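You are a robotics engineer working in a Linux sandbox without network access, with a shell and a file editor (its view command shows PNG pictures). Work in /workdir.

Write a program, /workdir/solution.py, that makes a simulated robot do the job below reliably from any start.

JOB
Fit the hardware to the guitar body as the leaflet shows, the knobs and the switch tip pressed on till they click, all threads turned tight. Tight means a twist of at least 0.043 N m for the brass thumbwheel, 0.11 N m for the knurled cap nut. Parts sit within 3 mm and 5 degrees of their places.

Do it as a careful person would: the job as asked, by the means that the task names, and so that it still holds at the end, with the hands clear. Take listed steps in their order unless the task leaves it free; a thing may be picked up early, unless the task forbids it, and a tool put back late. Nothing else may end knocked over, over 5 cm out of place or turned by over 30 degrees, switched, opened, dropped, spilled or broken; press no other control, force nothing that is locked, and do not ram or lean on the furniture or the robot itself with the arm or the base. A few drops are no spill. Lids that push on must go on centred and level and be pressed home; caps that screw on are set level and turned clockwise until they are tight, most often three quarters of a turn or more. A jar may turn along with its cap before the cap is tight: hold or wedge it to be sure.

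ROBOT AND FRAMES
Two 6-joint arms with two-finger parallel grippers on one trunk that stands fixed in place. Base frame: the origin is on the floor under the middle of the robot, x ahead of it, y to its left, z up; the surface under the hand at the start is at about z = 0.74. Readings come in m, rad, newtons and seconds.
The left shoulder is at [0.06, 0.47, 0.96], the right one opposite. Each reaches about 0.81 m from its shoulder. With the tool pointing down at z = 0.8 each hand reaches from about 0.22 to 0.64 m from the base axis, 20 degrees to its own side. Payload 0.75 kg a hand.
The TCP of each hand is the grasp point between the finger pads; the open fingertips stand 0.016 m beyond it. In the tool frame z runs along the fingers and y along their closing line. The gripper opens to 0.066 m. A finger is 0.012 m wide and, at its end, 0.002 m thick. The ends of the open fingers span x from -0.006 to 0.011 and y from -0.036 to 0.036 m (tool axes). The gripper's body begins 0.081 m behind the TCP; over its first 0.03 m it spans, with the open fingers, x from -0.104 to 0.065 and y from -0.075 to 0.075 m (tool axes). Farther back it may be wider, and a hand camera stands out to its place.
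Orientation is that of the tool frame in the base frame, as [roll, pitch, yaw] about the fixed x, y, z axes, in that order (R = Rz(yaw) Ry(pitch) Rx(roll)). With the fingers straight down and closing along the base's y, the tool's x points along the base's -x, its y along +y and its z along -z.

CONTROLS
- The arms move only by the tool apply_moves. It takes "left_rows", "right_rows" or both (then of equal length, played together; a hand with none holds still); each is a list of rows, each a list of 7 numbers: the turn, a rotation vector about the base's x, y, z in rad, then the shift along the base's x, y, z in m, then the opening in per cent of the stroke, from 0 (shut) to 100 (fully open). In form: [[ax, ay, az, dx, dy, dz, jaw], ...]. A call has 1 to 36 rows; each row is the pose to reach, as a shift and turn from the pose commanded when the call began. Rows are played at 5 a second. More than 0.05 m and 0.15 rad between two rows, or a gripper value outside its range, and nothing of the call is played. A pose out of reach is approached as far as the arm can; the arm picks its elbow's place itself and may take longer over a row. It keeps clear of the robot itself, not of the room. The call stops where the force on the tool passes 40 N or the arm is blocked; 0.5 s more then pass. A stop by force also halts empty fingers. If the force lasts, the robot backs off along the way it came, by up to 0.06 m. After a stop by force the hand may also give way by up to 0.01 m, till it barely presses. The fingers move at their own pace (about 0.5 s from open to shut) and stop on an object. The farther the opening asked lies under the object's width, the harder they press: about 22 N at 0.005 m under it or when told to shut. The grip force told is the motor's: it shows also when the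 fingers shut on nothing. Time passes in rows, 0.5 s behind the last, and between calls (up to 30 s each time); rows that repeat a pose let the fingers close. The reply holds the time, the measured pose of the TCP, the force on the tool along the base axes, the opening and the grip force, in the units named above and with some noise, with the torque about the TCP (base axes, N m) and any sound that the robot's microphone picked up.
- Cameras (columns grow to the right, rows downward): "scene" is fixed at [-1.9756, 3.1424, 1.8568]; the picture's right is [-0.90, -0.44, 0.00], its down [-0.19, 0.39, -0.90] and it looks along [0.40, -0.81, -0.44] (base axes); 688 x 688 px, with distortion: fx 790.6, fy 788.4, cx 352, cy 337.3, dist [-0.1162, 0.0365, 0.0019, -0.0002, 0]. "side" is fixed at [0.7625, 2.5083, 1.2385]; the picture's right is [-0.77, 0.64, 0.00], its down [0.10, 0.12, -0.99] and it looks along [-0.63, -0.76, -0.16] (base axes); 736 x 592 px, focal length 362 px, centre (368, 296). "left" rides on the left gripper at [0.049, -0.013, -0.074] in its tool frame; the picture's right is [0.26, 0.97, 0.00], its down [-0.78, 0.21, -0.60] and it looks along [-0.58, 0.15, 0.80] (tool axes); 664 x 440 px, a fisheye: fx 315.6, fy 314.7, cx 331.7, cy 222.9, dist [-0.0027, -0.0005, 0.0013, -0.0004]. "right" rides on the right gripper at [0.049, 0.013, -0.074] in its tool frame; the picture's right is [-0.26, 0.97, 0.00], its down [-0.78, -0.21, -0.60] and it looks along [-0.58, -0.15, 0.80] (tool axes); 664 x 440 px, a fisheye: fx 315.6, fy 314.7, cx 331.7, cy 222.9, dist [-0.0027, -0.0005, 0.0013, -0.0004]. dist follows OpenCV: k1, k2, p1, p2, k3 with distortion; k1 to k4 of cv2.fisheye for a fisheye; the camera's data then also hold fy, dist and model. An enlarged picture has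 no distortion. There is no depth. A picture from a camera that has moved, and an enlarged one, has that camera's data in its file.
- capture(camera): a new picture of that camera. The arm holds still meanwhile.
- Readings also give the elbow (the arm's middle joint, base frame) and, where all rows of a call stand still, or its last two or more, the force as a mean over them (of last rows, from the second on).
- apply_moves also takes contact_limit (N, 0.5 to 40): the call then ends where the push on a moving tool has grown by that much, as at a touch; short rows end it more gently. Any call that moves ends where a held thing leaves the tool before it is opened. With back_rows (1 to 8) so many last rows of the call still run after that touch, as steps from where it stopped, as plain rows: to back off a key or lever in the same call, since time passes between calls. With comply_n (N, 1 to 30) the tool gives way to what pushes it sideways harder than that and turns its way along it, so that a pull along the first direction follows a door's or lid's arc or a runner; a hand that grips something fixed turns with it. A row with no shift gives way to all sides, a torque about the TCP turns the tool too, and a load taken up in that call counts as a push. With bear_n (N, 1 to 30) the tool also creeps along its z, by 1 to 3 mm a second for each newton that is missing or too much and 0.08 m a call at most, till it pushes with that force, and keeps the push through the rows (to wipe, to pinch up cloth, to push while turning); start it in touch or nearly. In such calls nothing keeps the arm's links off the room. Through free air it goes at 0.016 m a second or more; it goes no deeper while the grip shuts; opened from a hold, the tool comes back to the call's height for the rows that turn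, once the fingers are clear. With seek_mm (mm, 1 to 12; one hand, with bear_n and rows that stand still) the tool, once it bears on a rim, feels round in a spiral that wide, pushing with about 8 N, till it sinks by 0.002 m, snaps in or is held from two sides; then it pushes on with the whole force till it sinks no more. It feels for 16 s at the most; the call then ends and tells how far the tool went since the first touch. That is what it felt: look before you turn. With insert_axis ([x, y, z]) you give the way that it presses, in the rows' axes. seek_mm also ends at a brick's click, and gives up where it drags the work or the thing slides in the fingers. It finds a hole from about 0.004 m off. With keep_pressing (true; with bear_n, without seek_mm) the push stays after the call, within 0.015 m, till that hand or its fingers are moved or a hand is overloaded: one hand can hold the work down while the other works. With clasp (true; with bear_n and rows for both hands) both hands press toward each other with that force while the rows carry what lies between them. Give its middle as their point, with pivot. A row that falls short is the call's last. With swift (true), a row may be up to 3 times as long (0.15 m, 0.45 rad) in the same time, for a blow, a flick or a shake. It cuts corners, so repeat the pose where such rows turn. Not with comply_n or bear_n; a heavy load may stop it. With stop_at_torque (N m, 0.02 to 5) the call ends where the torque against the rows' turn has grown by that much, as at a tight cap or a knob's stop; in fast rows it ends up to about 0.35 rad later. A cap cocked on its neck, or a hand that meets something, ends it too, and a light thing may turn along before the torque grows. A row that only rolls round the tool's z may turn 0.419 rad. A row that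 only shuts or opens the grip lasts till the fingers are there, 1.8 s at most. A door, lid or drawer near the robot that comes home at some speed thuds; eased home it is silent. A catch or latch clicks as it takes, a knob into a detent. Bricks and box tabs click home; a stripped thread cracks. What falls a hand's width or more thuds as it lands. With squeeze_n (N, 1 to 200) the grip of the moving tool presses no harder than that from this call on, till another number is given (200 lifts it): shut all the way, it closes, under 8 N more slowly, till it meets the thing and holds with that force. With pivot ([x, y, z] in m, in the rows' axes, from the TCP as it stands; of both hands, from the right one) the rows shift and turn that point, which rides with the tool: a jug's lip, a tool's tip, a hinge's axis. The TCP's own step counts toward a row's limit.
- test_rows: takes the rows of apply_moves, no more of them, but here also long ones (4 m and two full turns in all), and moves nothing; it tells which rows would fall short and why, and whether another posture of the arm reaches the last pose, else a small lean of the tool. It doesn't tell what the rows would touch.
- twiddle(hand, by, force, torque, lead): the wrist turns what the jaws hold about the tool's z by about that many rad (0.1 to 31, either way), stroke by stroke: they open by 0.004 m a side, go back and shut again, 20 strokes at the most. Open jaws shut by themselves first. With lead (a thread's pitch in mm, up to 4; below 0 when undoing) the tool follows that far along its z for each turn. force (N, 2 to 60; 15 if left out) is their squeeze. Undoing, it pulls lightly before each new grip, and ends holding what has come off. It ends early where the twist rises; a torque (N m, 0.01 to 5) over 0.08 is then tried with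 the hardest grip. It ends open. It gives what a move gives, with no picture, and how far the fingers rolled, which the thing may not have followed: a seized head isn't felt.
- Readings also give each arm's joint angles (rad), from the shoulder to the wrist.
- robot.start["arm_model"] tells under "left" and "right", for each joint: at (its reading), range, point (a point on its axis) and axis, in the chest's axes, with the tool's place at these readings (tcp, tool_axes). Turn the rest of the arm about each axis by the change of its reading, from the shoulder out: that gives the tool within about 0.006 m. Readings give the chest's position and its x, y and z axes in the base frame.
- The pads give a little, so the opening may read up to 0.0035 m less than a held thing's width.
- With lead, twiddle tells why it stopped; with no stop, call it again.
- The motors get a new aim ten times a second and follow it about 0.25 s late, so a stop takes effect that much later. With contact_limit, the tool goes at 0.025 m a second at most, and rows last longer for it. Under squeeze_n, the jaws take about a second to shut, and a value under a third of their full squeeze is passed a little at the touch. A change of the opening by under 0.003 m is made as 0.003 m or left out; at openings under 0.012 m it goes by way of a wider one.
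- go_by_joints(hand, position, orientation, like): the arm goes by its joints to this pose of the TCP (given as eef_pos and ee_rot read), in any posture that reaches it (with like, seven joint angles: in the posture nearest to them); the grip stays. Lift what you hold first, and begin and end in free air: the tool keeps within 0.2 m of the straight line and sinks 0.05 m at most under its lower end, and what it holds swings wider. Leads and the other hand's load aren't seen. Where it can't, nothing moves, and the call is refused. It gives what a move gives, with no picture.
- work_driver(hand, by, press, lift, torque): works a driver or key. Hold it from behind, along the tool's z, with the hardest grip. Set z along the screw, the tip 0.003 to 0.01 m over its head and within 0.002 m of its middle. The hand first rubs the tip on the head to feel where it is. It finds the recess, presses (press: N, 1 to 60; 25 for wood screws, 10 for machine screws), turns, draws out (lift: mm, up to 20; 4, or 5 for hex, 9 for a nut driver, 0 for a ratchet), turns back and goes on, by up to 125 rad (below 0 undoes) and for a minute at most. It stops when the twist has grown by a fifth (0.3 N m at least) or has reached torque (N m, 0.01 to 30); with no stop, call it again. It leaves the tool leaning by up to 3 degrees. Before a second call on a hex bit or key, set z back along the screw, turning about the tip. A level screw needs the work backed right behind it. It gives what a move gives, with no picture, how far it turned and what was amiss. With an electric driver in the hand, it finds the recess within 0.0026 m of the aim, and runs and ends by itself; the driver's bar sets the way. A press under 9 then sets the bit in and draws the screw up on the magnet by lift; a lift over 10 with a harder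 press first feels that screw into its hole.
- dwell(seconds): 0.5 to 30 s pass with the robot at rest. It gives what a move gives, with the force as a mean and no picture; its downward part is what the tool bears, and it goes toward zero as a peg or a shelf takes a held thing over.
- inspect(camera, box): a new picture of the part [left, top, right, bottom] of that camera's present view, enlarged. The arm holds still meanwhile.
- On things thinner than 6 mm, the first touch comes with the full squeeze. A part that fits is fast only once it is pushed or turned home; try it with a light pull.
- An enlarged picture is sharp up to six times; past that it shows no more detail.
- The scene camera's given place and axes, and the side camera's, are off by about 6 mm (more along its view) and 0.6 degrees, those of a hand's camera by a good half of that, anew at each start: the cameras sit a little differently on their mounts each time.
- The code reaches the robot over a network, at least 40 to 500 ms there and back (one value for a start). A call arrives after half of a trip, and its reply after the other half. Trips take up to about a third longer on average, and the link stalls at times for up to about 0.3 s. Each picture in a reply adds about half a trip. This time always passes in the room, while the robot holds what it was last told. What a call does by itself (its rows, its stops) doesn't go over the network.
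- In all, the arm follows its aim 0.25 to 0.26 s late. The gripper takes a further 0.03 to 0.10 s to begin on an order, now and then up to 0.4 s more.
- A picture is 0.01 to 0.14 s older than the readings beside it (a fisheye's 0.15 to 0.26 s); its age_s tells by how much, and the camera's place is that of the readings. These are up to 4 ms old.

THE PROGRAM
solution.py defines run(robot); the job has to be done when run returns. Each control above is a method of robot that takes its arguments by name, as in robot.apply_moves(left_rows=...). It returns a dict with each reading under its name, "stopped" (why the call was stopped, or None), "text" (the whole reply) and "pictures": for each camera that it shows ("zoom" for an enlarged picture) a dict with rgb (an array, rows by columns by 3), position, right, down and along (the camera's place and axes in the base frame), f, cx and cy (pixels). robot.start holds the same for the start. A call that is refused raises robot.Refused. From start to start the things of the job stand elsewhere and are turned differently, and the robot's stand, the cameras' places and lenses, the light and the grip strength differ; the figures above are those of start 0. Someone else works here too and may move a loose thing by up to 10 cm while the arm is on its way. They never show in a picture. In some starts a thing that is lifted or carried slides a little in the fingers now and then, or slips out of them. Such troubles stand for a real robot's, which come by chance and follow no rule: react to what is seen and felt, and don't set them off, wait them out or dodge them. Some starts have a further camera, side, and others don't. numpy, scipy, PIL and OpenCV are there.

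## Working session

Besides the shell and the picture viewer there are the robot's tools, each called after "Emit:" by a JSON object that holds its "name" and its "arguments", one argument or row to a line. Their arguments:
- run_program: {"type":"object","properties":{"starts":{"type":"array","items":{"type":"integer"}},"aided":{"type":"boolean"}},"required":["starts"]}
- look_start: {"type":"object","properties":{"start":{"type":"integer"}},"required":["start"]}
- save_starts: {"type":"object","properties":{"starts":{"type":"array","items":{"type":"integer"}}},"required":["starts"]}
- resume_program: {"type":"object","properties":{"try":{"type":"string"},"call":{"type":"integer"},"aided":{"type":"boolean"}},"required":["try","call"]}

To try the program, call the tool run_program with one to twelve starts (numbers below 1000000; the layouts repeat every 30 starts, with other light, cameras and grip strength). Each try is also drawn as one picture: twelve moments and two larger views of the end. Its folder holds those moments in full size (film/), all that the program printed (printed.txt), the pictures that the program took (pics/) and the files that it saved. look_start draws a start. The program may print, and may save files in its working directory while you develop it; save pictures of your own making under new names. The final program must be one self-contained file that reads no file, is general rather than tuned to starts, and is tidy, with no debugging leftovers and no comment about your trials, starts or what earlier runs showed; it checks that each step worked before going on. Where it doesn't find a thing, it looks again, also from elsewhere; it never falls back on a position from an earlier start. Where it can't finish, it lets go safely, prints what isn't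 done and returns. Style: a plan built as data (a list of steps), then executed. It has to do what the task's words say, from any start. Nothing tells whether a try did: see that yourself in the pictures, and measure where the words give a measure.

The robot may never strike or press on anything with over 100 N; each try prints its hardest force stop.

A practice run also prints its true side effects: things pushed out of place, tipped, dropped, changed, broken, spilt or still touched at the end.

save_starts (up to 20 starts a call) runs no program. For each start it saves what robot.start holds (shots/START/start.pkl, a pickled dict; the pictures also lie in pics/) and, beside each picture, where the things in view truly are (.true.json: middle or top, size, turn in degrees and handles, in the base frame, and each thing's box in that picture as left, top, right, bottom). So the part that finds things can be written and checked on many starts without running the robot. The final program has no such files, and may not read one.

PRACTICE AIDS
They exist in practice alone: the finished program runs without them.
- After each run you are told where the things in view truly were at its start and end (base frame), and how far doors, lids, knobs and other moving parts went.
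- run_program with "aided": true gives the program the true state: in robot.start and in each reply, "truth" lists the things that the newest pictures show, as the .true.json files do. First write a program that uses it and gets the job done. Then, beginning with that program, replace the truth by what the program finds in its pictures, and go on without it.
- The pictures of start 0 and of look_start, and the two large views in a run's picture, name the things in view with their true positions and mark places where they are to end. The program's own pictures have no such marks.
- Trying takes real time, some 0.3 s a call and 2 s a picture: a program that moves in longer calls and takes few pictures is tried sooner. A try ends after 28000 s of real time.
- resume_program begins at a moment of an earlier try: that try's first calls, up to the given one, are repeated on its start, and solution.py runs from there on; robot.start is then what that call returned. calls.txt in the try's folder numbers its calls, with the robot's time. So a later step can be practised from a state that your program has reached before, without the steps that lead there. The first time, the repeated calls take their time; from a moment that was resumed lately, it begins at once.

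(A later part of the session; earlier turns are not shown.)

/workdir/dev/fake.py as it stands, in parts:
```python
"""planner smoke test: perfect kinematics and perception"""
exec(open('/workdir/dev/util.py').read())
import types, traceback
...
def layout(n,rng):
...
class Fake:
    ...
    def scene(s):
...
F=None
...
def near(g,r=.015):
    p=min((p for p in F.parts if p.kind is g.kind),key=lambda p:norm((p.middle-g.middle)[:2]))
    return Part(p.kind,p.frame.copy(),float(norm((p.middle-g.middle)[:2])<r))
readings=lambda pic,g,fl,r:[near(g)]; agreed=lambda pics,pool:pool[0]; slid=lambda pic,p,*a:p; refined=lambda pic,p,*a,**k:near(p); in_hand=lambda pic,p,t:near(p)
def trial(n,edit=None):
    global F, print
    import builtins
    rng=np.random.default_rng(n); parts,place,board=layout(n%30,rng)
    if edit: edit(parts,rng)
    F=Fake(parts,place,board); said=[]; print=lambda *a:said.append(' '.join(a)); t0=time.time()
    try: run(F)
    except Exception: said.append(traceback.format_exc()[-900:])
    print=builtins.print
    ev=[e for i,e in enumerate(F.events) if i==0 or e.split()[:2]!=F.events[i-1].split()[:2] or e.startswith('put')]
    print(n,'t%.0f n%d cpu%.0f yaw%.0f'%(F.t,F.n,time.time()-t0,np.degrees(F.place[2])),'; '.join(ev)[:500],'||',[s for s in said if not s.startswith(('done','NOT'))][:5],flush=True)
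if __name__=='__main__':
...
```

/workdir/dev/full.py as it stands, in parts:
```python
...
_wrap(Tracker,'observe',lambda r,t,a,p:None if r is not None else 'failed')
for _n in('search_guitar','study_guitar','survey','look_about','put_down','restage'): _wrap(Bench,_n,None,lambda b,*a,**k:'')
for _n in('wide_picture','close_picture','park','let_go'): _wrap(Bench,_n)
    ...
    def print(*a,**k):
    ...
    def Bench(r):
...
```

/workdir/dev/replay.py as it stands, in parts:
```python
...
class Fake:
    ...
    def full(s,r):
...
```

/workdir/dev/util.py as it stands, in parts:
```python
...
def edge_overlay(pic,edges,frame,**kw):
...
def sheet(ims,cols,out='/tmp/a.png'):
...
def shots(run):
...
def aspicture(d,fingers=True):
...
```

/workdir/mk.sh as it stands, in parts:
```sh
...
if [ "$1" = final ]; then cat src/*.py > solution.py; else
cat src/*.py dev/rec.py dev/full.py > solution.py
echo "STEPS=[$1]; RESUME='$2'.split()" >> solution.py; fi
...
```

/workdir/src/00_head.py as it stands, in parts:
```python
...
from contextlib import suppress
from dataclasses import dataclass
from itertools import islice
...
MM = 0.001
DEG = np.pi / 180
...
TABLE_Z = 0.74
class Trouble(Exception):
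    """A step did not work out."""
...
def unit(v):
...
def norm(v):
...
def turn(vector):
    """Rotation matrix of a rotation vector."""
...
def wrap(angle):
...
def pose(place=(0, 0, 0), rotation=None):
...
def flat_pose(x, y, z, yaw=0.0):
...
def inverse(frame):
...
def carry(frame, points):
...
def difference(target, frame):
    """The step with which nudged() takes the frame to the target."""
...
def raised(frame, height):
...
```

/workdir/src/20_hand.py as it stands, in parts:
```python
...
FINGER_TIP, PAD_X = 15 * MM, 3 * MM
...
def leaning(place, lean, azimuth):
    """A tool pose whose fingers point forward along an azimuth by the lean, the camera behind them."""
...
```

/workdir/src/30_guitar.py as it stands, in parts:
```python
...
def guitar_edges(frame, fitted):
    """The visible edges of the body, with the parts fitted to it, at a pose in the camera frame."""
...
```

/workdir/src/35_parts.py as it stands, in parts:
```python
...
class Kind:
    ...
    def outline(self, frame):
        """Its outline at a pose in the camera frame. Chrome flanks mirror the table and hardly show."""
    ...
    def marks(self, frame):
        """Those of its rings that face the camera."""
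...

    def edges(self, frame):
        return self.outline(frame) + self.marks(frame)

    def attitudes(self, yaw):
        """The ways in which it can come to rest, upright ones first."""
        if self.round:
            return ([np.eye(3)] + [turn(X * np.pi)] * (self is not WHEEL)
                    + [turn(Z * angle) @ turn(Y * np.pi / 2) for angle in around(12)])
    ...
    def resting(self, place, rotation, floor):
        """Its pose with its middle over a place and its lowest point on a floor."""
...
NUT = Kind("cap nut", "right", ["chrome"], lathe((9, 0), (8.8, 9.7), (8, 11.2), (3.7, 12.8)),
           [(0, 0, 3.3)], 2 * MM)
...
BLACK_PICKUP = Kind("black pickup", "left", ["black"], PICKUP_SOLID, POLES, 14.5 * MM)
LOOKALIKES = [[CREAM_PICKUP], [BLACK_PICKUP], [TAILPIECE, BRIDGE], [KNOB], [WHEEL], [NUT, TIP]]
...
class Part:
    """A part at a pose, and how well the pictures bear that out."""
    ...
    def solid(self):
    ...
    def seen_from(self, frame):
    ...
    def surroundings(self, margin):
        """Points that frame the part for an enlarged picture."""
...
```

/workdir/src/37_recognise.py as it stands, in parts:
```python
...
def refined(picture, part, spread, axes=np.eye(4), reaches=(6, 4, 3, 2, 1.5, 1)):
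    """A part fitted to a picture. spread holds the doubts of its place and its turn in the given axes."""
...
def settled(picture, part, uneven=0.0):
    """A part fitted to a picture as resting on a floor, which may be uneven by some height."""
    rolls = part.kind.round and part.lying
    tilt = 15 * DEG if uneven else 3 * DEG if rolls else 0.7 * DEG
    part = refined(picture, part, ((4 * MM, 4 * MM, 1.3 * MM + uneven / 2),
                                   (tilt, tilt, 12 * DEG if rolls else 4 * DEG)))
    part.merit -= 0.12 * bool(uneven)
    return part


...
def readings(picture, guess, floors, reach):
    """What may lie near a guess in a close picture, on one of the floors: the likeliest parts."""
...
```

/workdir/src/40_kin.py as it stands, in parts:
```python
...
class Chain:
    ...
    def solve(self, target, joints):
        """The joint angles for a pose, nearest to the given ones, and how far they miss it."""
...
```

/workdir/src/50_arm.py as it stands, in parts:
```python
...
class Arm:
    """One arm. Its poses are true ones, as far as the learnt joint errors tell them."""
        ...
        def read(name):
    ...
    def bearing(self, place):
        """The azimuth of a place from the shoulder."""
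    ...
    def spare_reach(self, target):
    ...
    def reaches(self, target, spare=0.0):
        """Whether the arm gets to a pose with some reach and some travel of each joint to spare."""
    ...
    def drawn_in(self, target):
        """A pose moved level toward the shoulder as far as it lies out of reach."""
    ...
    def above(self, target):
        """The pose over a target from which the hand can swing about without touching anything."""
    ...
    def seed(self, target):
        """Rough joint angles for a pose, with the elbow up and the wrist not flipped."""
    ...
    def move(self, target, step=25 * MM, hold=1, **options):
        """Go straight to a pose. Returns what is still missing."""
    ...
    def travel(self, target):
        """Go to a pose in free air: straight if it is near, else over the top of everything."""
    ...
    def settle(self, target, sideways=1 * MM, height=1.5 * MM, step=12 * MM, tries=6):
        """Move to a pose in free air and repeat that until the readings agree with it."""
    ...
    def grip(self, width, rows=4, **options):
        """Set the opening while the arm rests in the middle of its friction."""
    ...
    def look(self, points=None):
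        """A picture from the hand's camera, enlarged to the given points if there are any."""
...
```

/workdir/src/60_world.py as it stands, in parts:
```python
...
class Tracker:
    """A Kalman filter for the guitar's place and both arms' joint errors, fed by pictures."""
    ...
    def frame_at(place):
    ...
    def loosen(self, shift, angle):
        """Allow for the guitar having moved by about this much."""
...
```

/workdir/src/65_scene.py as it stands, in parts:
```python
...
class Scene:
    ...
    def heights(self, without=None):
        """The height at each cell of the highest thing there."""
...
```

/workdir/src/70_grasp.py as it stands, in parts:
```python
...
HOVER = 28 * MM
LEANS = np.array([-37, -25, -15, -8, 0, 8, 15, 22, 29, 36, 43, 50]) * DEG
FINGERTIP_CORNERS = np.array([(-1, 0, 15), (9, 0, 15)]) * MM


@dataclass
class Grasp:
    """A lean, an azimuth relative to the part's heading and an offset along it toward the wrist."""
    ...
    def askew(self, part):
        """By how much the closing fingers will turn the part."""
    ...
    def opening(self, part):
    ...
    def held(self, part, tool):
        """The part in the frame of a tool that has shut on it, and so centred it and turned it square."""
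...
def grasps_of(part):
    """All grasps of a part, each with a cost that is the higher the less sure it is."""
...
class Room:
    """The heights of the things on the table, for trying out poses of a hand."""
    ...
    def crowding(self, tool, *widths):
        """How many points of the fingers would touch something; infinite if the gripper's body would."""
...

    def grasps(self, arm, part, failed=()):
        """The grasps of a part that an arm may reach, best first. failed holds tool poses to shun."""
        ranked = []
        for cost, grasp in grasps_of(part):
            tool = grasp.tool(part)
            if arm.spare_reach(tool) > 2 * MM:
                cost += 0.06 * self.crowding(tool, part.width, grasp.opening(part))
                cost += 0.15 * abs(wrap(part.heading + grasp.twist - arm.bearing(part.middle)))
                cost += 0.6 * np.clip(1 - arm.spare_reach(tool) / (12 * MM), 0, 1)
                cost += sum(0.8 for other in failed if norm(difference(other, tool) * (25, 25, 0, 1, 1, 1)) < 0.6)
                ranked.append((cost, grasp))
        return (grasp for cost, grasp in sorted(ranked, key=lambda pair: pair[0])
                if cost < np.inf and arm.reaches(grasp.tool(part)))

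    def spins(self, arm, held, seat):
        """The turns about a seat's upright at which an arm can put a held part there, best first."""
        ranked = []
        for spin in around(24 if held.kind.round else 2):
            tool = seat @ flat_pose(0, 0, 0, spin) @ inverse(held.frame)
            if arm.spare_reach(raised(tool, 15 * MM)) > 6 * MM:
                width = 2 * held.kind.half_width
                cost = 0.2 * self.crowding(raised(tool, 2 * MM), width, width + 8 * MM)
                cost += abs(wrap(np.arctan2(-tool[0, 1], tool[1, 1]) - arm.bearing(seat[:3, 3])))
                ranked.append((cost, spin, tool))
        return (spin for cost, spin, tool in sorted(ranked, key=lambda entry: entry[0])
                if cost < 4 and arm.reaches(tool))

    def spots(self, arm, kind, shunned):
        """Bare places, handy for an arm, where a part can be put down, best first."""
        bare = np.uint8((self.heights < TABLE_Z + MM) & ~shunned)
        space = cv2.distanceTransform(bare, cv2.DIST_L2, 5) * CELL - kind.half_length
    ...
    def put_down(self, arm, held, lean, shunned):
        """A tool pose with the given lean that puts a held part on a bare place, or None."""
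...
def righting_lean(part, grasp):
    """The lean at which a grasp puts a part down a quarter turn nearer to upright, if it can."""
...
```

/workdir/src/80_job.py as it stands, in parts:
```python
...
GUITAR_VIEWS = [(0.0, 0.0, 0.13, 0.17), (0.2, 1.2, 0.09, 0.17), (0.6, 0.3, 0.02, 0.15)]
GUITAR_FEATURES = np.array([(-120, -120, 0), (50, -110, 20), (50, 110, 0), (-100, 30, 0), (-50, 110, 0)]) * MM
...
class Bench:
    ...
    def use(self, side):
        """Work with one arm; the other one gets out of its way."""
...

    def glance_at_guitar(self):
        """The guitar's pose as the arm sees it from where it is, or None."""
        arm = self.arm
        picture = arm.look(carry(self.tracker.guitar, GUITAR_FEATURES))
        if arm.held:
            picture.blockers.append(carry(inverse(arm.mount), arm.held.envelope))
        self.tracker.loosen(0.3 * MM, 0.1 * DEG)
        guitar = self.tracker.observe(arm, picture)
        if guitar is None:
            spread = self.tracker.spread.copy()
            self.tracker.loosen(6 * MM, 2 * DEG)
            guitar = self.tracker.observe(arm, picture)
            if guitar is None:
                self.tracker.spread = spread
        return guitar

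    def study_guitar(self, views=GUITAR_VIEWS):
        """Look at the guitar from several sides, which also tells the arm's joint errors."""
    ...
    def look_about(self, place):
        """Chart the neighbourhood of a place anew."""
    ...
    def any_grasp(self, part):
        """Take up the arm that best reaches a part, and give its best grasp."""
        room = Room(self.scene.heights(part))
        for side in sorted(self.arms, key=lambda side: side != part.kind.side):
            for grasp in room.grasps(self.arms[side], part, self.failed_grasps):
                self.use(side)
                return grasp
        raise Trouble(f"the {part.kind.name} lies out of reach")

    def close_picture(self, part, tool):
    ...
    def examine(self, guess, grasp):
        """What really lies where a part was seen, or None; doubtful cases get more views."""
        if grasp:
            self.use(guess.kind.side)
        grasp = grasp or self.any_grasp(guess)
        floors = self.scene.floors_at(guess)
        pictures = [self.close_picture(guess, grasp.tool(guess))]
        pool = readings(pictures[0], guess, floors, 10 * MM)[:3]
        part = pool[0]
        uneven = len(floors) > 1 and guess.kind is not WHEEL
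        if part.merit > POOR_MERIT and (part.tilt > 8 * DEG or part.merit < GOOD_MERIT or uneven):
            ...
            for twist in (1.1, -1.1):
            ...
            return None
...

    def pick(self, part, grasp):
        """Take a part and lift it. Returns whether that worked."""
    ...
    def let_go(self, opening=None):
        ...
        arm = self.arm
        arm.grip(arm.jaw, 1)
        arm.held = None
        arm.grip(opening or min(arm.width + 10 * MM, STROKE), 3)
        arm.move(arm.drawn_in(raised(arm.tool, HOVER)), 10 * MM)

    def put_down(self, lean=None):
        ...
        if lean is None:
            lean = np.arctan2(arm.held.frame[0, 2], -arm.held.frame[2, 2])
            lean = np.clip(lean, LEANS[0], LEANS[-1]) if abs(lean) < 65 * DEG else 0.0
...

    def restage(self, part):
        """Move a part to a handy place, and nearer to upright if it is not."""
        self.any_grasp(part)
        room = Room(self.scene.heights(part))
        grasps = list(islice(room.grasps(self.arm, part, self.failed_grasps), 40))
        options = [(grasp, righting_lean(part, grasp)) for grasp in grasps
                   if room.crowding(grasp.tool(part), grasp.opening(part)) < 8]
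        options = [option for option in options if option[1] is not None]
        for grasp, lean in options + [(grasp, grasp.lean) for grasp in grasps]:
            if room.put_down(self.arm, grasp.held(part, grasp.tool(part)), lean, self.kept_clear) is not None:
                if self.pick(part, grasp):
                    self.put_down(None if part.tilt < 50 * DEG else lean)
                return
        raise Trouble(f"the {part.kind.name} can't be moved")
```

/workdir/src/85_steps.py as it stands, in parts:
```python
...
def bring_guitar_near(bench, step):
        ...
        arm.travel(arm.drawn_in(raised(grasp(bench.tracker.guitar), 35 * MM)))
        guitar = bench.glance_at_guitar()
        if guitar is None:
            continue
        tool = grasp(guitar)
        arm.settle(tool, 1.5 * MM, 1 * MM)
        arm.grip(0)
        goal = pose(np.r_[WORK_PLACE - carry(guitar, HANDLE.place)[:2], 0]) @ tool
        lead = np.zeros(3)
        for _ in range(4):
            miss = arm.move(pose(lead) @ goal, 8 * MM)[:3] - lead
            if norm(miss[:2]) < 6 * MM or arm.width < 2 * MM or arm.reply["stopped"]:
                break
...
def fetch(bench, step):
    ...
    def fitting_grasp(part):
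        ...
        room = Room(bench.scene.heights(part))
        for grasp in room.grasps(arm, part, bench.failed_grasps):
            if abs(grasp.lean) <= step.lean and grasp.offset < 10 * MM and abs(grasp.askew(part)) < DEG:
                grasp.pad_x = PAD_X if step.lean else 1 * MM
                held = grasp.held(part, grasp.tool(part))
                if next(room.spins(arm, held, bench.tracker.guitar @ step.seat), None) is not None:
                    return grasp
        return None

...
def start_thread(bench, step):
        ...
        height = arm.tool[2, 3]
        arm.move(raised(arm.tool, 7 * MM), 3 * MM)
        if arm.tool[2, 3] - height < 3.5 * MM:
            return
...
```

```bash
cd /workdir; cat > lg.sh <<'E'
#!/bin/sh
# lg.sh run from to  (call numbers)
awk -v a=$2 -v b=$3 '{n=substr($2,2)+0; if($2~/^#/ && n>=a && n<=b) print; else if($2!~/^#/) print}' /workdir/runs/$1/out.txt | grep -v -e 'grip [0-9][0-9] ' -e 'look_in_hand>' -e 'line_up>' -e 'fetch>' -e 'pick True' -e 'roll to -2.80' | sed 's/ T \[[^]]*\] w [0-9.]*  $//; s/stopped in row.*torque grew.*/TQ/; s/^ *[0-9.]* #/#/; s/  */ /g; s/; the commanded pose.*//' | cut -c1-${4:-220}
E
chmod +x lg.sh; ./lg.sh 018_start1 456 610 | grep -v 'move miss.* z 8[89]' ; ls -la --time-style=full-iso runs/018_start1/pics | sed -n '4p;50p;100p;150p;$p'; ls runs/018_start1/pics/*.png | wc -l
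```

```text
#456 look_in_hand [ 2.8 -0.1 28.9] rot [ 0.5 -0.1 0. ] m1.28
#456 insert> 
#459 move miss [ 0.5 -0.5 0.5] z 828.3 F [ 0.9 -0.7 0.8]
#460 look_in_hand [ 2.9 -0.3 28.9] rot [ 0.8 -0.1 0. ] m1.22
#461 glance_at_guitar [-0.5 -1.2 1. ] [-0.1 0.1 -0. ] place [391.4 -28.1] 326.9 true [388.2 -28.1] -33 held in G [-1.5 86.3 29. ] tilt 0.2 yaw 179.9 true [ 0.3 87.3 28. ] ttilt 1 tyaw 90
#462 move miss [1.2 0. 1.6] z 813.6 F [-2.6 3.3 0.1]
#463 move miss [-0.2 1.5 -0.6] z 815.8 F [ 2.6 -3.7 -2. ]
#464 move miss [ 1.2 -1.2 3.4] z 811.8 F [ 1.8 -1.8 -1.4]
#465 move miss [ 0.7 -0.3 0.9] z 814.3 F [-3.7 4.1 -1.7]
#466 move miss [-0.3 1.2 -2.6] z 817.8 F [-4.2 3.6 -1.1]
#467 move miss [ 0. 0.8 -0.3] z 815.5 F [ 2. -1.8 -1. ]
#468 move miss [ 1. -0.4 1.7] z 804.4 F [ 0.4 -1.2 0. ]
#468 depth_in 7.2
#469 move miss [0. 0.4 1.2] z 797.9 F [-5.5 5.5 0.5]
#469 depth_in 13.7
#470 grip 0 -> F [-4. 4.1 -1.7]
#474 observe failed
#474 observe failed
#474 glance_at_guitar NONE
#474 study_guitar> 
#478 glance_at_guitar [-0.5 -1.1 0.1] [-0.1 0. -0.1] place [390.4 -28.5] 327.1 true [388.2 -28.1] -33
#481 glance_at_guitar [ 0.3 -0.6 0.5] [-0. -0.1 -0. ] place [390.3 -28.6] 327.1 true [388.2 -28.1] -33
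#482 look_at_seat off [ 0.5 -0.1 1.8] tilt 0.7 m1.26 | true off [1.9 0.8] foot -14 tilt 0
#482 PRINT cream pickup into the neck cavity: the cream pickup is not home
#482 recover> 
#486 study_guitar> 
#489 glance_at_guitar [-0.3 -0.1 -0.1] [ 0. -0. 0.] place [390.1 -28.8] 327.1 true [388.2 -28.1] -33
#492 glance_at_guitar [ 0.3 -0.2 0.3] [ 0. -0. 0.] place [390.1 -28.8] 327.1 true [388.2 -28.1] -33
#492 examine> cream pickup [436.5 41.6 782.3] tilt 1 head -33 m1.26 lean 0 twist 0 off 0
#499 examine cream pickup [436.1 41.3 781. ] tilt 1 head -33 m1.06 | err [ 0.1 -0.7 -0. ] ttilt 0 tyaw 57.0
#499 pick> left cream pickup lean 0 twist 0 off 0
#504 move miss [ 0.6 -0.4 -0.3] z 817.7 F [-1.7 2.3 1.3]
#505 move miss [ 1. -0.9 0.8] z 797.0 F [-1.2 1.5 0.9]
#506 move miss [ 0.8 -0.6 1. ] z 796.8 F [-3.5 4.8 0.2]
#507 move miss [ 0.1 0.4 -1.4] z 799.2 F [-1.7 2.2 -0.7]
#508 move miss [ 0.2 -0.1 1.2] z 796.6 F [ 4.7 -6. 3.1]
#509 move miss [ 0.5 -0.5 1. ] z 796.8 F [-3.4 3.9 0.9]
#510 grip 0 -> F [-2.9 3.3 -0.7]
#511 move miss [-0.5 0.5 2. ] z 835.2 F [ 2.9 -3.5 -2.7]
#512 look_in_hand [ 2.4 -0.2 27.9] rot [0.5 0.2 0. ] m1.22
#512 insert> 
#514 look_in_hand [ 2.4 -0.3 27.9] rot [0.8 0.1 0. ] m1.16
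#515 glance_at_guitar [ 0.1 -0.2 -0.1] [0.1 0. 0.1] place [390.2 -29. ] 327.1 true [388.2 -28.1] -33 held in G [-0.1 83.9 38.2] tilt 1.0 yaw -0.1 true [ 1.9 84.8 38. ] ttilt 0 tyaw 90
#516 move miss [0.1 1.8 0.8] z 812.6 F [ 0. 0.6 -0.4]
#517 move miss [0.2 1.1 0.9] z 812.5 F [ 4.5 -6. -2. ]
#518 move miss [ 0.9 -0.2 3. ] z 810.4 F [ 5.6 -6.6 -3. ]
#519 move miss [-0.3 1.2 -0.2] z 813.6 F [ 4.2 -7.2 -2.8]
#520 move miss [ 0.8 -1.1 0.4] z 813.0 F [ 0.8 -1. -2. ]
#521 move miss [ 0.3 -0.4 0.5] z 812.9 F [ 0.5 0. -3.4]
#522 move miss [ 0.6 -0.2 -1.1] z 805.5 F [-2.9 1.3 0.6]
#522 depth_in 4.4
#523 move miss [ 0.5 0.2 -1.5] z 798.9 F [-1. 1.9 0.7]
#523 depth_in 11.0
#524 grip 0 -> F [-0.2 -2.5 -1.2]
#528 observe failed
#528 observe failed
#528 glance_at_guitar NONE
#528 study_guitar> 
#532 glance_at_guitar [-0.4 -0. -0.2] [ 0.1 0. -0. ] place [390. -29.1] 327.1 true [388.2 -28.1] -33
#535 glance_at_guitar [0.4 0.1 0.3] [ 0.1 -0.1 -0. ] place [390. -29.1] 327.1 true [388.2 -28.1] -33
#536 look_at_seat off [0.4 0.4 0.7] tilt 0.7 m1.26 | true off [1.9 0.8] foot -14 tilt 0
#536 PRINT done: cream pickup into the neck cavity
#536 ==== STEP 9 black pickup into the bridge cavity
#536 examine> black pickup [504. 466. 752.5] tilt 0 head 132 m0.80 lean 8 twist 180 off 0
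#539 examine black pickup [505.4 463.9 750.9] tilt 1 head 134 m0.81 | err [ 2.4 -1.1 -2.1] ttilt 0 tyaw -135.0
#539 pick> left black pickup lean 8 twist 180 off 0
#540 move miss [ 0.8 -0.9 0. ] z 788.5 F [-2.9 0.9 1.1]
#541 move miss [-0.6 -0.3 -1.1] z 770.1 F [0.9 0.9 1.3]
#542 move miss [-0.4 -1. -0.4] z 769.4 F [0.4 0.3 1.9]
#543 grip 0 -> F [-0.3 -0.8 -0.1]
#544 move miss [ 0.9 -0.9 2.5] z 806.8 F [-0.3 0.6 -3.2]
#545 look_in_hand [ 5.8 0.1 28.8] rot [0.4 7.4 0. ] m0.84
#545 insert> 
#548 move miss [1.5 0.7 1.6] z 827.7 F [-0.4 -0.4 -0.5]
#549 look_in_hand [ 6.1 -0.1 28.8] rot [0.9 7.5 0. ] m0.88
#550 glance_at_guitar [-0.2 0.4 -0.3] [-0.1 -0. 0.1] place [389.9 -28.8] 327.1 true [388.2 -28.1] -33 held in G [-0.6 -1.9 29.1] tilt 0.5 yaw 179.4 true [ 1.2 -0.3 29. ] ttilt 1 tyaw -90
#551 move miss [ 0.8 -2.4 2.8] z 811.8 F [ 0.5 0.3 -1. ]
#552 move miss [ 2.2 -0.8 1.7] z 812.9 F [-4.2 6.6 -0.5]
#553 move miss [0.6 1.5 0.2] z 814.4 F [ 1.3 -1.4 -1.6]
#554 move miss [1. 0.2 2.6] z 812.0 F [ 4.5 -6.6 -1.9]
#555 move miss [ 1.9 -1.1 2.3] z 812.3 F [-0.4 1. -3.2]
#556 move miss [-0.6 -1.3 1.2] z 813.4 F [-0.7 0.7 -2.5]
#557 move miss [-1.9 -0.2 -5.5] z 811.1 F [-2.2 3.1 3.7]
#557 depth_in -0.0
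#558 rub [1. 1.5] off [ 0.1 -0.9 -0.2] F [ 0.8 -1.8 -1. ]
#558 depth_in 5.7
#559 move miss [ 0.4 -0.1 -0.3] z 798.9 F [-1.6 3. 0.2]
#559 depth_in 12.2
#560 grip 0 -> F [ 2.7 -4.4 -1. ]
#564 observe failed
#564 observe failed
#564 glance_at_guitar NONE
#564 study_guitar> 
#568 glance_at_guitar [-0.1 -0.2 -0.1] [ 0. -0. -0.] place [389.7 -28.9] 327.1 true [388.2 -28.1] -33
#571 observe failed
#571 observe failed
#571 glance_at_guitar NONE
#571 search_guitar> 
#575 look_at_seat off [0.1 0.6 9.2] tilt 2.0 m0.96 | true off [2.8 0.8] foot -14 tilt 0
#575 PRINT black pickup into the bridge cavity: the black pickup is not home
#575 recover> 
#579 study_guitar> 
#582 glance_at_guitar [-0.1 0.6 -0.3] [ 0.2 -0. 0. ] place [389.3 -29.4] 327.1 true [388.2 -28.1] -33
#585 observe failed
#585 observe failed
#585 glance_at_guitar NONE
#585 search_guitar> 
#588 examine> black pickup [390.5 -28.8 789.7] tilt 2 head -33 m0.96 lean 8 twist 0 off 0
#591 examine black pickup [389.8 -28.8 779.8] tilt 178 head -33 m0.82 | err [-1.2 0.2 -1.2] ttilt 0 tyaw -123.0
#591 restage> 
#591 pick> left black pickup lean 8 twist 0 off 0
#594 move miss [ 0.5 0.1 -0.9] z 818.5 F [-3.9 5.2 0.4]
#595 move miss [-0.3 0.2 -1. ] z 799.0 F [ 0.6 -1.9 1.4]
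#596 move miss [ 0.2 -0.9 0.2] z 797.8 F [-2.2 3.4 0.3]
#597 grip 0 -> F [ 1.2 -2.9 -0.1]
#598 move miss [ 1.6 -1.5 5.7] z 832.1 F [ 0. -1. -3.3]
#599 look_in_hand [1.2 0.3 5.6] rot [ -13.7 -172.6 -0. ] m0.76
#599 put_down> 
#602 move miss [ 1.9 -0.3 2. ] z 784.8 F [0.5 0.1 0.1]
#603 move miss [ 1.3 -0.3 1.2] z 769.5 F [-2.2 1.6 1. ]
#604 grip 0 -> F [ 0.3 0.7 -1.2]
#606 examine> black pickup [428.6 400.3 751.3] tilt 179 head -11 m0.76 None
#608 examine black pickup [428.8 399.6 752.7] tilt 1 head -11 m0.95 | err [ 1.8 -0.4 -0.3] ttilt 0 tyaw -100.0
#608 pick> left black pickup lean 8 twist 0 off 0
#609 move miss [ 1.3 -0.5 -0.3] z 790.7 F [ 0. -0.3 1.1]
#610 move miss [ 2.8 -0.6 1.3] z 769.5 F [-2. 0.1 0.9]
-rw-r--r-- 1 agent agent    276 1970-01-01 00:00:00.000000000 +0000 000_left.json
-rw-r--r-- 1 agent agent    198 1970-01-01 00:00:00.000000000 +0000 075_zoom.json
-rw-r--r-- 1 agent agent    200 1970-01-01 00:00:00.000000000 +0000 286_zoom.json
-rw-r--r-- 1 agent agent    199 1970-01-01 00:00:00.000000000 +0000 495_zoom.json
-rw-r--r-- 1 agent agent 421548 1970-01-01 00:00:00.000000000 +0000 802_zoom.png
144
```

```bash
cd /workdir; cat >> dev/util.py <<'E'

KINDS={k.name:k for ks in LOOKALIKES for k in ks}
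def lp(d): return d and Part(KINDS[d[0]],d[1],d[2])
def shot(run,call):
    d=[s for s in shots(run) if s['call']==call][0]; p=aspicture(d); p.cloth=d['cloth']; return d,p
def part_overlay(p,part,**kw):
    f=inverse(p.camera)@part.frame
    return edge_overlay(p,part.kind.edges(f),f,**kw)
E
cat > t22.py <<'E'
exec(open('dev/util.py').read())
ims=[]
d,p=shot('018_start1',66)
g=Part(NUT,flat_pose(.374,-.192,.74))
R=readings(p,g,[.74],.01)
for r in R[:4]: print(r.kind.name,r.middle*1000,r.tilt,r.merit)
ims.append(part_overlay(p,R[0],sc=.6))
for call in (474,575,591):
    d,p=shot('018_start1',call); G=Tracker.frame_at(d['place']); f=inverse(p.camera)@G
    if call==474: ims.append(edge_overlay(p,guitar_edges(f,[lp(x) for x in d['fitted']]),f,sc=.6))
    else: ims.append(part_overlay(p,Part(BLACK_PICKUP,G@pose(-Z*.014)),sc=.6))
print(p.image.shape)
sheet(ims,4)
E
python3 t22.py
```

```text
cap nut [ 375.2   -190.118  741.581] 0.005496074878969415 0.7333333333333333
cap nut [ 375.2   -190.118  741.581] 0.005496074878969415 0.7333333333333333
cap nut [ 372.016 -193.853  750.253] 1.4424642369573322 0.5666666666666667
cap nut [ 371.092 -191.957  749.098] 1.5878755190598681 0.5166666666666667
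(664, 664, 3)
```

View /tmp/a.png

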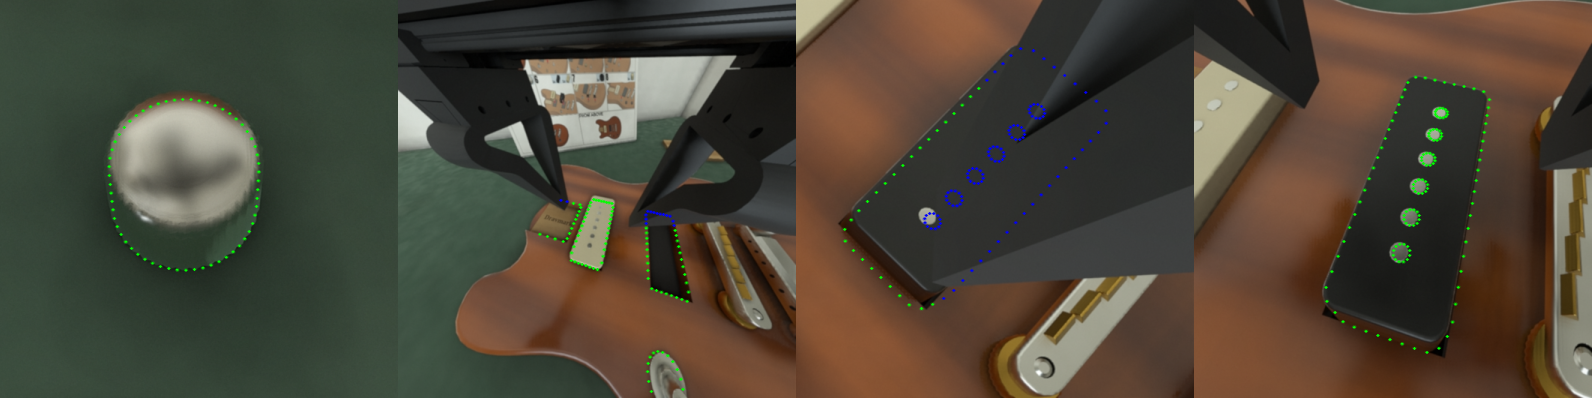

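```bash
cd /workdir; cat > t23.py <<'E'
__name__='x'
exec(open('dev/fake.py').read())
for n in range(30):
    parts,place,board=layout(n,np.random.default_rng(n)); F=Fake(parts,place,board); F.place=np.array([.391,-.024,-.57])
    for p in parts:
        a=F.arm[p.kind.side]; d=norm((p.middle-a.shoulder)[:2])
        if d<.655: continue
        sc=F.scene(); g1=next(Room(sc.heights(p)).grasps(a,p),None); sc.loose=[]; g0=next(Room(sc.heights(p)).grasps(a,p),None)
        f=lambda g:g and 'lean %.0f skew %.0f off %.0f'%(np.degrees(g.lean),np.degrees(g.askew(p)),g.offset*1000)
        print(n,p.kind.name,'d %.3f'%d,'' if p.kind.round else 'rel %.0f'%np.degrees(wrap(2*(p.heading-a.bearing(p.middle)))/2),f(g1),'|',f(g0))
E
python3 t23.py
```

```text
3 bridge d 0.676 rel -7 lean 29 skew 0 off 0 | lean 29 skew 0 off 0
3 knob d 0.716  lean 50 skew 0 off 0 | lean 50 skew 0 off 0
4 cap nut d 0.661  lean 29 skew 0 off 0 | lean 29 skew 0 off 0
5 tailpiece d 0.679 rel -1 lean 29 skew 0 off 0 | lean 29 skew 0 off 0
6 switch tip d 0.666  lean 29 skew 0 off 0 | lean 29 skew 0 off 0
8 tailpiece d 0.678 rel -68 lean 36 skew 42 off 0 | lean 36 skew 42 off 0
11 switch tip d 0.696  lean 43 skew 0 off 0 | lean 43 skew 0 off 0
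12 knob d 0.712  lean 50 skew 0 off 0 | lean 50 skew 0 off 0
13 bridge d 0.665 rel -79 lean 36 skew 42 off 0 | lean 36 skew 42 off 0
15 bridge d 0.696 rel -1 lean 36 skew 0 off 0 | lean 36 skew 0 off 0
16 tailpiece d 0.666 rel -24 lean 29 skew 0 off 0 | lean 29 skew 0 off 0
18 tailpiece d 0.673 rel 31 lean 36 skew 0 off 0 | lean 36 skew 0 off 0
18 knob d 0.690  lean 36 skew 0 off 0 | lean 36 skew 0 off 0
20 black pickup d 0.671 rel 42 lean 43 skew 0 off 0 | lean 43 skew 0 off 0
20 bridge d 0.674 rel -28 lean 36 skew 0 off 0 | lean 36 skew 0 off 0
20 knob d 0.715  lean 50 skew 0 off 0 | lean 50 skew 0 off 0
22 knob d 0.702  lean 43 skew 0 off 0 | lean 43 skew 0 off 0
24 bridge d 0.658 rel 26 lean 36 skew 0 off 0 | lean 36 skew 0 off 0
26 bridge d 0.691 rel 80 None | None
26 knob d 0.658  lean 22 skew 0 off 0 | lean 22 skew 0 off 0
29 tailpiece d 0.722 rel -63 None | None
```

```bash
cd /workdir; python3 - <<'E'
def sub(p,a,b):
    s=open(p).read(); assert a in s,(p,a); open(p,'w').write(s.replace(a,b,1))
sub('src/80_job.py','lean = np.arctan2(arm.held.frame[0, 2], -arm.held.frame[2, 2])','lean = np.arctan2(-arm.held.frame[0, 2], -arm.held.frame[2, 2])')
sub('dev/fake.py',"    ev=[e for","    if os.environ.get('V'): print('\\n'.join(said))\n    ev=[e for")
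sub('dev/fake.py',"'; '.join(ev)[:500]","'; '.join(ev)[:260]")
sub('dev/fake.py',"[:5],flush","[:2],flush")
E
cat > t24.py <<'E'
__name__='x'
exec(open('dev/fake.py').read())
old=Arm.jump
def jump(a,t):
    try: old(a,t)
    except Trouble:
        j,m=a.chain.solve(t,a.seed(t)); sys.stdout.write('%s\n%s %s %s %s\n'%(t,a.spare_reach(t),a.seed(t),j,m)); traceback.print_stack(limit=5,file=sys.stdout); raise SystemExit
Arm.jump=jump
trial(2)
E
export OMP_NUM_THREADS=1; python3 t24.py | grep -v '^    ' & python3 dev/fake.py 10; wait
```

```text
2 t868 n476 cpu61 yaw-32 put knob 374,-400; put tailpiece 506,474; put cap nut 422,-450 tilt 90; put cap nut 422,-450; put cap nut 422,-450 || []
10 t1438 n857 cpu115 yaw-32 put cream pickup 392,408; put cap nut 416,-412 tilt 90; put cap nut 416,-412 tilt 90; put cap nut 416,-412 tilt 90; put cap nut 416,-412 tilt 90; put cap nut 416,-412 tilt 90; put cap nut 416,-412 tilt 90; put cap nut 416,-412 tilt 90; put cap nut 416,-412 til || ["cap nut onto the near stud: the cap nut can't be picked up", "cap nut onto the near stud: the cap nut can't be picked up"]
```

```bash
cd /workdir; python3 - <<'E'
def sub(p,a,b):
    s=open(p).read(); assert a in s,(p,a); open(p,'w').write(s.replace(a,b,1))
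g='src/70_grasp.py'
sub(g,'''    def grasps(self, arm, part, failed=()):
        """The grasps of a part that an arm may reach, best first. failed holds tool poses to shun."""
        ranked = []
        for cost, grasp in grasps_of(part):
            tool = grasp.tool(part)
            if arm.spare_reach(tool) > 2 * MM:
''','''    def grasps(self, arm, part, failed=(), wanted=lambda grasp: True):
        """The grasps of a part that an arm may reach, best first. failed holds tool poses to shun."""
        ranked = []
        for cost, grasp in grasps_of(part):
            tool = grasp.tool(part) if wanted(grasp) else None
            if tool is not None and arm.spare_reach(tool) > 2 * MM:
''')
sub(g,'''        width = 2 * held.kind.half_width
        for spot in self.spots(arm, held.kind, shunned):
            for twist in (0, 0.4, -0.4, 0.8, -0.8, 1.3, -1.3):
                rotation = (leaning(spot, lean, arm.bearing(spot) + twist) @ held.frame)[:3, :3]
                tool = held.kind.resting(spot, rotation, TABLE_Z) @ inverse(held.frame)
                tool = raised(tool, max(0, TABLE_Z + MM - carry(tool, FINGERTIP_CORNERS)[:, 2].min()))
                if self.crowding(tool, width + 10 * MM) < 1 and arm.reaches(tool, 8 * MM):
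                    return tool
        return None
''','''        def awkwardness(twist):
            part = held.seen_from(leaning((0, 0, 0), lean, twist))
            if held.kind.round:
                return 0.3 * abs(twist) + part.lying * abs(wrap(part.heading - np.pi))
            return 0.3 * abs(twist) + abs(wrap(2 * part.heading)) / 2

        for spot in self.spots(arm, held.kind, shunned):
            for twist in sorted(np.arange(-6, 7) * 0.4, key=awkwardness):
                rotation = (leaning(spot, lean, arm.bearing(spot) + twist) @ held.frame)[:3, :3]
                tool = held.kind.resting(spot, rotation, TABLE_Z) @ inverse(held.frame)
                tool = raised(tool, max(0, TABLE_Z + MM - carry(tool, FINGERTIP_CORNERS)[:, 2].min()))
                if (self.crowding(tool, 2 * held.kind.half_width + 10 * MM) < 1
                        and arm.reaches(tool, 8 * MM) and arm.reaches(arm.above(tool))):
                    return tool
        return None

    def rake(self, arm, part):
        """A tool pose with the backs of the fingertips on a part's far edge, to drag it nearer; or None."""
        for lean in LEANS[-4:]:
            for twist in (0, 0.25, -0.25):
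                azimuth = arm.bearing(part.middle) + twist
                ahead, along = turn(Z * azimuth) @ X, part.frame[:3, 0] * (not part.kind.round)
                end = part.middle - along * np.copysign(0.75 * part.kind.half_length, along @ ahead)
                edge = end + ahead * part.width / 2 / max(0.5, norm(np.cross(along, ahead)), part.kind.round)
                tool = leaning((*edge[:2], part.solid[:, 2].max()), lean, azimuth) @ pose(-FINGER_BACK)
                if arm.reaches(tool, 3 * MM) and all(
                        self.crowding(pose(-ahead * way) @ tool, RAKE_OPENING) < 3
                        for way in (0, RAKE_WAY / 2, RAKE_WAY)):
                    return tool
        return None
''')
sub(g,'''FINGERTIP_CORNERS = np.array([(-1, 0, 15), (9, 0, 15)]) * MM
''','''FINGERTIP_CORNERS = np.array([(-1, 0, 15), (9, 0, 15)]) * MM
FINGER_BACK = np.array([10.3, 0, 8]) * MM
RAKE_OPENING, RAKE_WAY = 6 * MM, 55 * MM
''')
sub(g,'''                if cost < np.inf and arm.reaches(grasp.tool(part)))''','''                if cost < np.inf and arm.reaches(grasp.tool(part))
                and arm.reaches(arm.above(grasp.tool(part))))''')
j='src/80_job.py'
sub(j,'''    def glance_at_guitar(self):
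        """The guitar's pose as the arm sees it from where it is, or None."""
        arm = self.arm
        picture = arm.look(carry(self.tracker.guitar, GUITAR_FEATURES))
        if arm.held:
            picture.blockers.append(carry(inverse(arm.mount), arm.held.envelope))
        self.tracker.loosen(0.3 * MM, 0.1 * DEG)
''','''    def glance_at_guitar(self, *in_the_way):
        """The guitar's pose as the arm sees it from where it is, past some parts; or None."""
        arm = self.arm
        picture = arm.look(carry(self.tracker.guitar, GUITAR_FEATURES))
        for part in list(in_the_way) + ([arm.held.seen_from(arm.tool)] if arm.held else []):
            picture.blockers.append(carry(inverse(arm.camera), part.envelope))
        self.tracker.loosen(0.1 * MM, 0.03 * DEG)
''')
sub(j,'''        for side in sorted(self.arms, key=lambda side: side != part.kind.side):
            for grasp in room.grasps(self.arms[side], part, self.failed_grasps):
                self.use(side)
                return grasp
        raise Trouble(f"the {part.kind.name} lies out of reach")
''','''        sides = sorted(self.arms, key=lambda side: side != part.kind.side)
        for side in sides:
            for grasp in room.grasps(self.arms[side], part, self.failed_grasps):
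                self.use(side)
                return grasp
        self.use(min(sides, key=lambda side: norm(part.middle - self.arms[side].shoulder)))
        return None
''')
sub(j,'''and give its best grasp."""''','''and give its best grasp if it has one."""''')
sub(j,'''        grasp = grasp or self.any_grasp(guess)
''','''        grasp = grasp or self.any_grasp(guess) or Grasp(LEANS[-5], self.arm.bearing(guess.middle) - guess.heading)
''')
a=open(j).read(); i=a.index('    def restage(self, part):')
a=a[:i]+'''    def restage(self, part):
        """Move a part to a handy place, and nearer to upright if it is not."""
        self.any_grasp(part)
        arm, room = self.arm, Room(self.scene.heights(part))
        righting = [(grasp, righting_lean(part, grasp))
                    for grasp in room.grasps(arm, part, self.failed_grasps,
                                             lambda grasp: righting_lean(part, grasp) is not None)
                    if room.crowding(grasp.tool(part), grasp.opening(part)) < 8]
        plain = [(grasp, grasp.lean) for grasp in islice(room.grasps(arm, part, self.failed_grasps), 12)]
        if not plain or abs(plain[0][0].askew(part)) > 35 * DEG:
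            tool = room.rake(arm, part)
            if tool is not None:
                return self.rake(part, tool)
        for grasp, lean in righting + plain:
            if room.put_down(arm, grasp.held(part, grasp.tool(part)), lean, self.kept_clear) is not None:
                if self.pick(part, grasp):
                    self.put_down(None if part.tilt < 50 * DEG else lean)
                return None
        raise Trouble(f"the {part.kind.name} can't be moved")

    def rake(self, part, tool):
        """Drag a part nearer with the fingertips, from a pose at which they touch it."""
        arm = self.arm
        arm.travel(arm.drawn_in(raised(tool, HOVER)))
        arm.grip(RAKE_OPENING, 3)
        arm.settle(arm.drawn_in(raised(tool, 8 * MM)), 2 * MM, tries=3)
        arm.move(raised(tool, -4 * MM), 4 * MM)
        arm.move(pose(-unit(tool[:3, 2] * (1, 1, 0)) * RAKE_WAY) @ raised(tool, -4 * MM), 6 * MM)
        arm.move(raised(arm.tool, HOVER), 10 * MM)
        self.look_about(part.middle)
'''
open(j,'w').write(a)
sub(j,'''        arm.grip(arm.jaw, 1)
        arm.held = None
''','''        arm.grip(arm.jaw, 1)
        arm.held = None
        self.tracker.loosen(1 * MM, 0.3 * DEG)
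''')
sub('src/37_recognise.py','(4 * MM, 4 * MM, 1.3 * MM + uneven / 2)','(4 * MM, 4 * MM, (0.7 if part.kind.round else 1.3) * MM + uneven / 2)')
s='src/85_steps.py'
sub(s,'''    guitar = bench.glance_at_guitar()
    if guitar is None:
        bench.study_guitar(GUITAR_VIEWS[:2])
        guitar = bench.tracker.guitar
    picture = arm.look(Part(step.kind, guitar @ step.seat).surroundings(8 * MM))
    doubt = ((0.4 * MM, 0.4 * MM, 2 * MM), np.array([1.5, 1.5, 0.7]) * DEG)
    part = max((refined(picture, Part(step.kind, guitar @ raised(step.seat, lift * MM)), doubt, guitar)
                for lift in (0, 2.5, 5, 8)), key=lambda part: part.merit).seen_from(inverse(guitar))
    off = difference(part.frame, step.seat)
    return part if part.merit > 0.5 and norm(off[:2]) < 1.8 * MM and part.tilt < 4 * DEG else None
''','''    guitar = bench.glance_at_guitar(Part(step.kind, bench.tracker.guitar @ step.seat))
    if guitar is None:
        guitar = bench.tracker.guitar
    picture = arm.look(Part(step.kind, guitar @ step.seat).surroundings(8 * MM))
    shown = step.kind.top() if step.seat[2, 3] < 0 else step.kind
    doubt = ((0.4 * MM, 0.4 * MM, 2 * MM), np.array([1.5, 1.5, 0.7]) * DEG)
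    fit = max((refined(picture, Part(shown, guitar @ raised(step.seat, lift * MM)), doubt, guitar)
               for lift in (0, 2.5, 5, 7.5)), key=lambda fit: fit.merit)
    part = Part(step.kind, inverse(guitar) @ fit.frame, fit.merit)
    off = difference(part.frame, step.seat)
    return part if part.merit > 0.5 and norm(off[:2]) < 1.8 * MM and part.tilt < 4 * DEG else None
''')
sub(s,'''        arm.move(raised(arm.tool, 7 * MM), 3 * MM)
        if arm.tool[2, 3] - height < 3.5 * MM:''','''        arm.move(raised(arm.tool, 5.5 * MM), 3 * MM)
        if arm.tool[2, 3] - height < 2.3 * MM:''')
sub(s,'''        for grasp in room.grasps(arm, part, bench.failed_grasps):
            if abs(grasp.lean) <= step.lean and grasp.offset < 10 * MM and abs(grasp.askew(part)) < DEG:
                grasp.pad_x = PAD_X if step.lean else 1 * MM
                held = grasp.held(part, grasp.tool(part))
                if next(room.spins(arm, held, bench.tracker.guitar @ step.seat), None) is not None:
                    return grasp
''','''        for grasp in islice(room.grasps(arm, part, bench.failed_grasps, lambda grasp: (
                abs(grasp.lean) <= step.lean and grasp.offset < 10 * MM and abs(grasp.askew(part)) < DEG)), 20):
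            grasp.pad_x = PAD_X if step.lean else 1 * MM
            held = grasp.held(part, grasp.tool(part))
            if next(room.spins(arm, held, bench.tracker.guitar @ step.seat), None) is not None:
                return grasp
''')
sub('src/35_parts.py','''    def edges(self, frame):
        return self.outline(frame) + self.marks(frame)
''','''    def edges(self, frame):
        return self.outline(frame) + self.marks(frame)

    def top(self):
        """Only its top, for when the rest is sunk in."""
        return replace(self, solid=self.solid[self.solid[:, 2] > 0])
''')
sub('src/00_head.py','from dataclasses import dataclass','from dataclasses import dataclass, replace')
# fake: rake model
sub('dev/fake.py','def trial(','''_rake=Bench.rake
def rake(b,part,tool):
    p=min(F.parts,key=lambda q:norm(q.middle-part.middle)); c=carry(tool,FINGER_BACK); d=-unit(tool[:3,2]*(1,1,0))*RAKE_WAY*.8/10; F.events.append('rake '+p.kind.name)
    for _ in range(10):
        l=c-p.middle; a=(l[0]*d[1]-l[1]*d[0])/(l[:2]@l[:2]+p.kind.half_length**2/3); p.frame=pose(c+d,turn(Z*a))@pose(-c)@p.frame; c=c+d
    F.H=None; _rake(b,part,tool)
Bench.rake=rake
def trial(''')
sub('dev/fake.py',"p=min((p for p in F.parts if p.kind is g.kind)","p=min((p for p in F.parts if p.kind.name==g.kind.name)")
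sub('dev/full.py',"'put_down','restage')","'put_down','restage','rake')")
E
export OMP_NUM_THREADS=1; python3 dev/fake.py 26 10 4 11 21 13 > /tmp/f1.txt & python3 dev/fake.py 29 8 18 20 2 24; wait; cat /tmp/f1.txt
```

```text
29 t426 n235 cpu30 yaw-32 put cap nut 378,-368; put knob 430,-488 || ["tailpiece onto the studs: the left hand can't follow a way", "tailpiece onto the studs: the left hand can't follow a way"]
8 t882 n482 cpu74 yaw-32 put knob 386,-408; put bridge 396,354; rake tailpiece; put cap nut 374,-344 tilt 90; put cap nut 374,-344 || []
18 t796 n434 cpu77 yaw-40 put cream pickup 422,404; put tailpiece 410,292; put knob 390,-402 || []
20 t838 n460 cpu106 yaw-32 put knob 426,-432; put black pickup 430,400; put tailpiece 356,300; put bridge 470,500; put knob 430,-400 || []
2 t873 n478 cpu88 yaw-32 put knob 374,-400; put tailpiece 506,474; put cap nut 422,-450 tilt 90; put cap nut 422,-450; put cap nut 422,-450 || []
24 t834 n454 cpu49 yaw-32 put cap nut 430,-472; put switch tip 430,-470 tilt 90; put switch tip 430,-470 || []
26 t361 n194 cpu35 yaw-32  || ["bridge onto the posts: the left hand can't follow a way", "bridge onto the posts: the left hand can't follow a way"]
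10 t934 n513 cpu99 yaw-32 put cream pickup 392,408; put cap nut 416,-412 tilt 90; put cap nut 416,-412; put cap nut 416,-412; put switch tip 416,-406 tilt 90; put switch tip 416,-406 || []
4 t802 n439 cpu71 yaw-32 put black pickup 416,348; put cap nut 454,-450; put cap nut 454,-450 || []
11 t767 n418 cpu77 yaw-32 put cap nut 428,-402; put switch tip 430,-400 || []
21 t913 n501 cpu77 yaw-44 put knob 394,-400; put knob 398,-332; put black pickup 430,400; put cap nut 396,-466 tilt 90; put cap nut 396,-466; put cap nut 396,-466 || []
13 t777 n422 cpu44 yaw-32 put cap nut 408,-406; rake bridge || []
```

```bash
cd /workdir; cat > t24.py <<'E'
__name__='x'
exec(open('dev/fake.py').read())
old=Arm.joints_for
def jf(a,t,near=None):
    r=old(a,t,near)
    if r is None and sys._getframe(1).f_code.co_name in('follow','jump'):
        j,m=a.chain.solve(t,a.seed(t) if near is None else near+a.errors[:6]); sys.stdout.write('%s\n%s %s %s %s\n'%(t,a.spare_reach(t),near,j,m)); traceback.print_stack(limit=6,file=sys.stdout); raise SystemExit
    return r
Arm.joints_for=jf
trial(int(sys.argv[1]))
E
export OMP_NUM_THREADS=1; python3 t24.py 26 | grep -v '^    ' & python3 t24.py 29 | grep -v '^    ' >/tmp/f1.txt; wait; cat /tmp/f1.txt
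```

```text
[[-0.901  0.234  0.364  0.717]
 [ 0.217  0.972 -0.088  0.312]
 [-0.375  0.    -0.927  0.787]
 [ 0.     0.     0.     1.   ]]
0.0050000000000000044 [ 0.236  1.164  0.509 -0.     1.098 -0.001] [ 0.236  1.222  0.447 -0.     1.081 -0.001] 0.008469492874152086
  File "/workdir/src/80_job.py", line 146, in examine
  File "/workdir/src/80_job.py", line 137, in close_picture
  File "/workdir/src/50_arm.py", line 182, in travel
  File "/workdir/src/50_arm.py", line 172, in move
  File "/workdir/src/50_arm.py", line 160, in follow
  File "/workdir/t24.py", line 7, in jf
[[-0.915  0.165  0.369  0.727]
 [ 0.153  0.986 -0.062  0.359]
 [-0.375  0.    -0.927  0.787]
 [ 0.     0.     0.     1.   ]]
0.004999999999999893 [ 0.165  1.163  0.508 -0.     1.099 -0.001] [ 0.165  1.222  0.446 -0.     1.082 -0.001] 0.007828081746682479
  File "/workdir/src/80_job.py", line 146, in examine
  File "/workdir/src/80_job.py", line 137, in close_picture
  File "/workdir/src/50_arm.py", line 182, in travel
  File "/workdir/src/50_arm.py", line 172, in move
  File "/workdir/src/50_arm.py", line 160, in follow
  File "/workdir/t24.py", line 7, in jf
```

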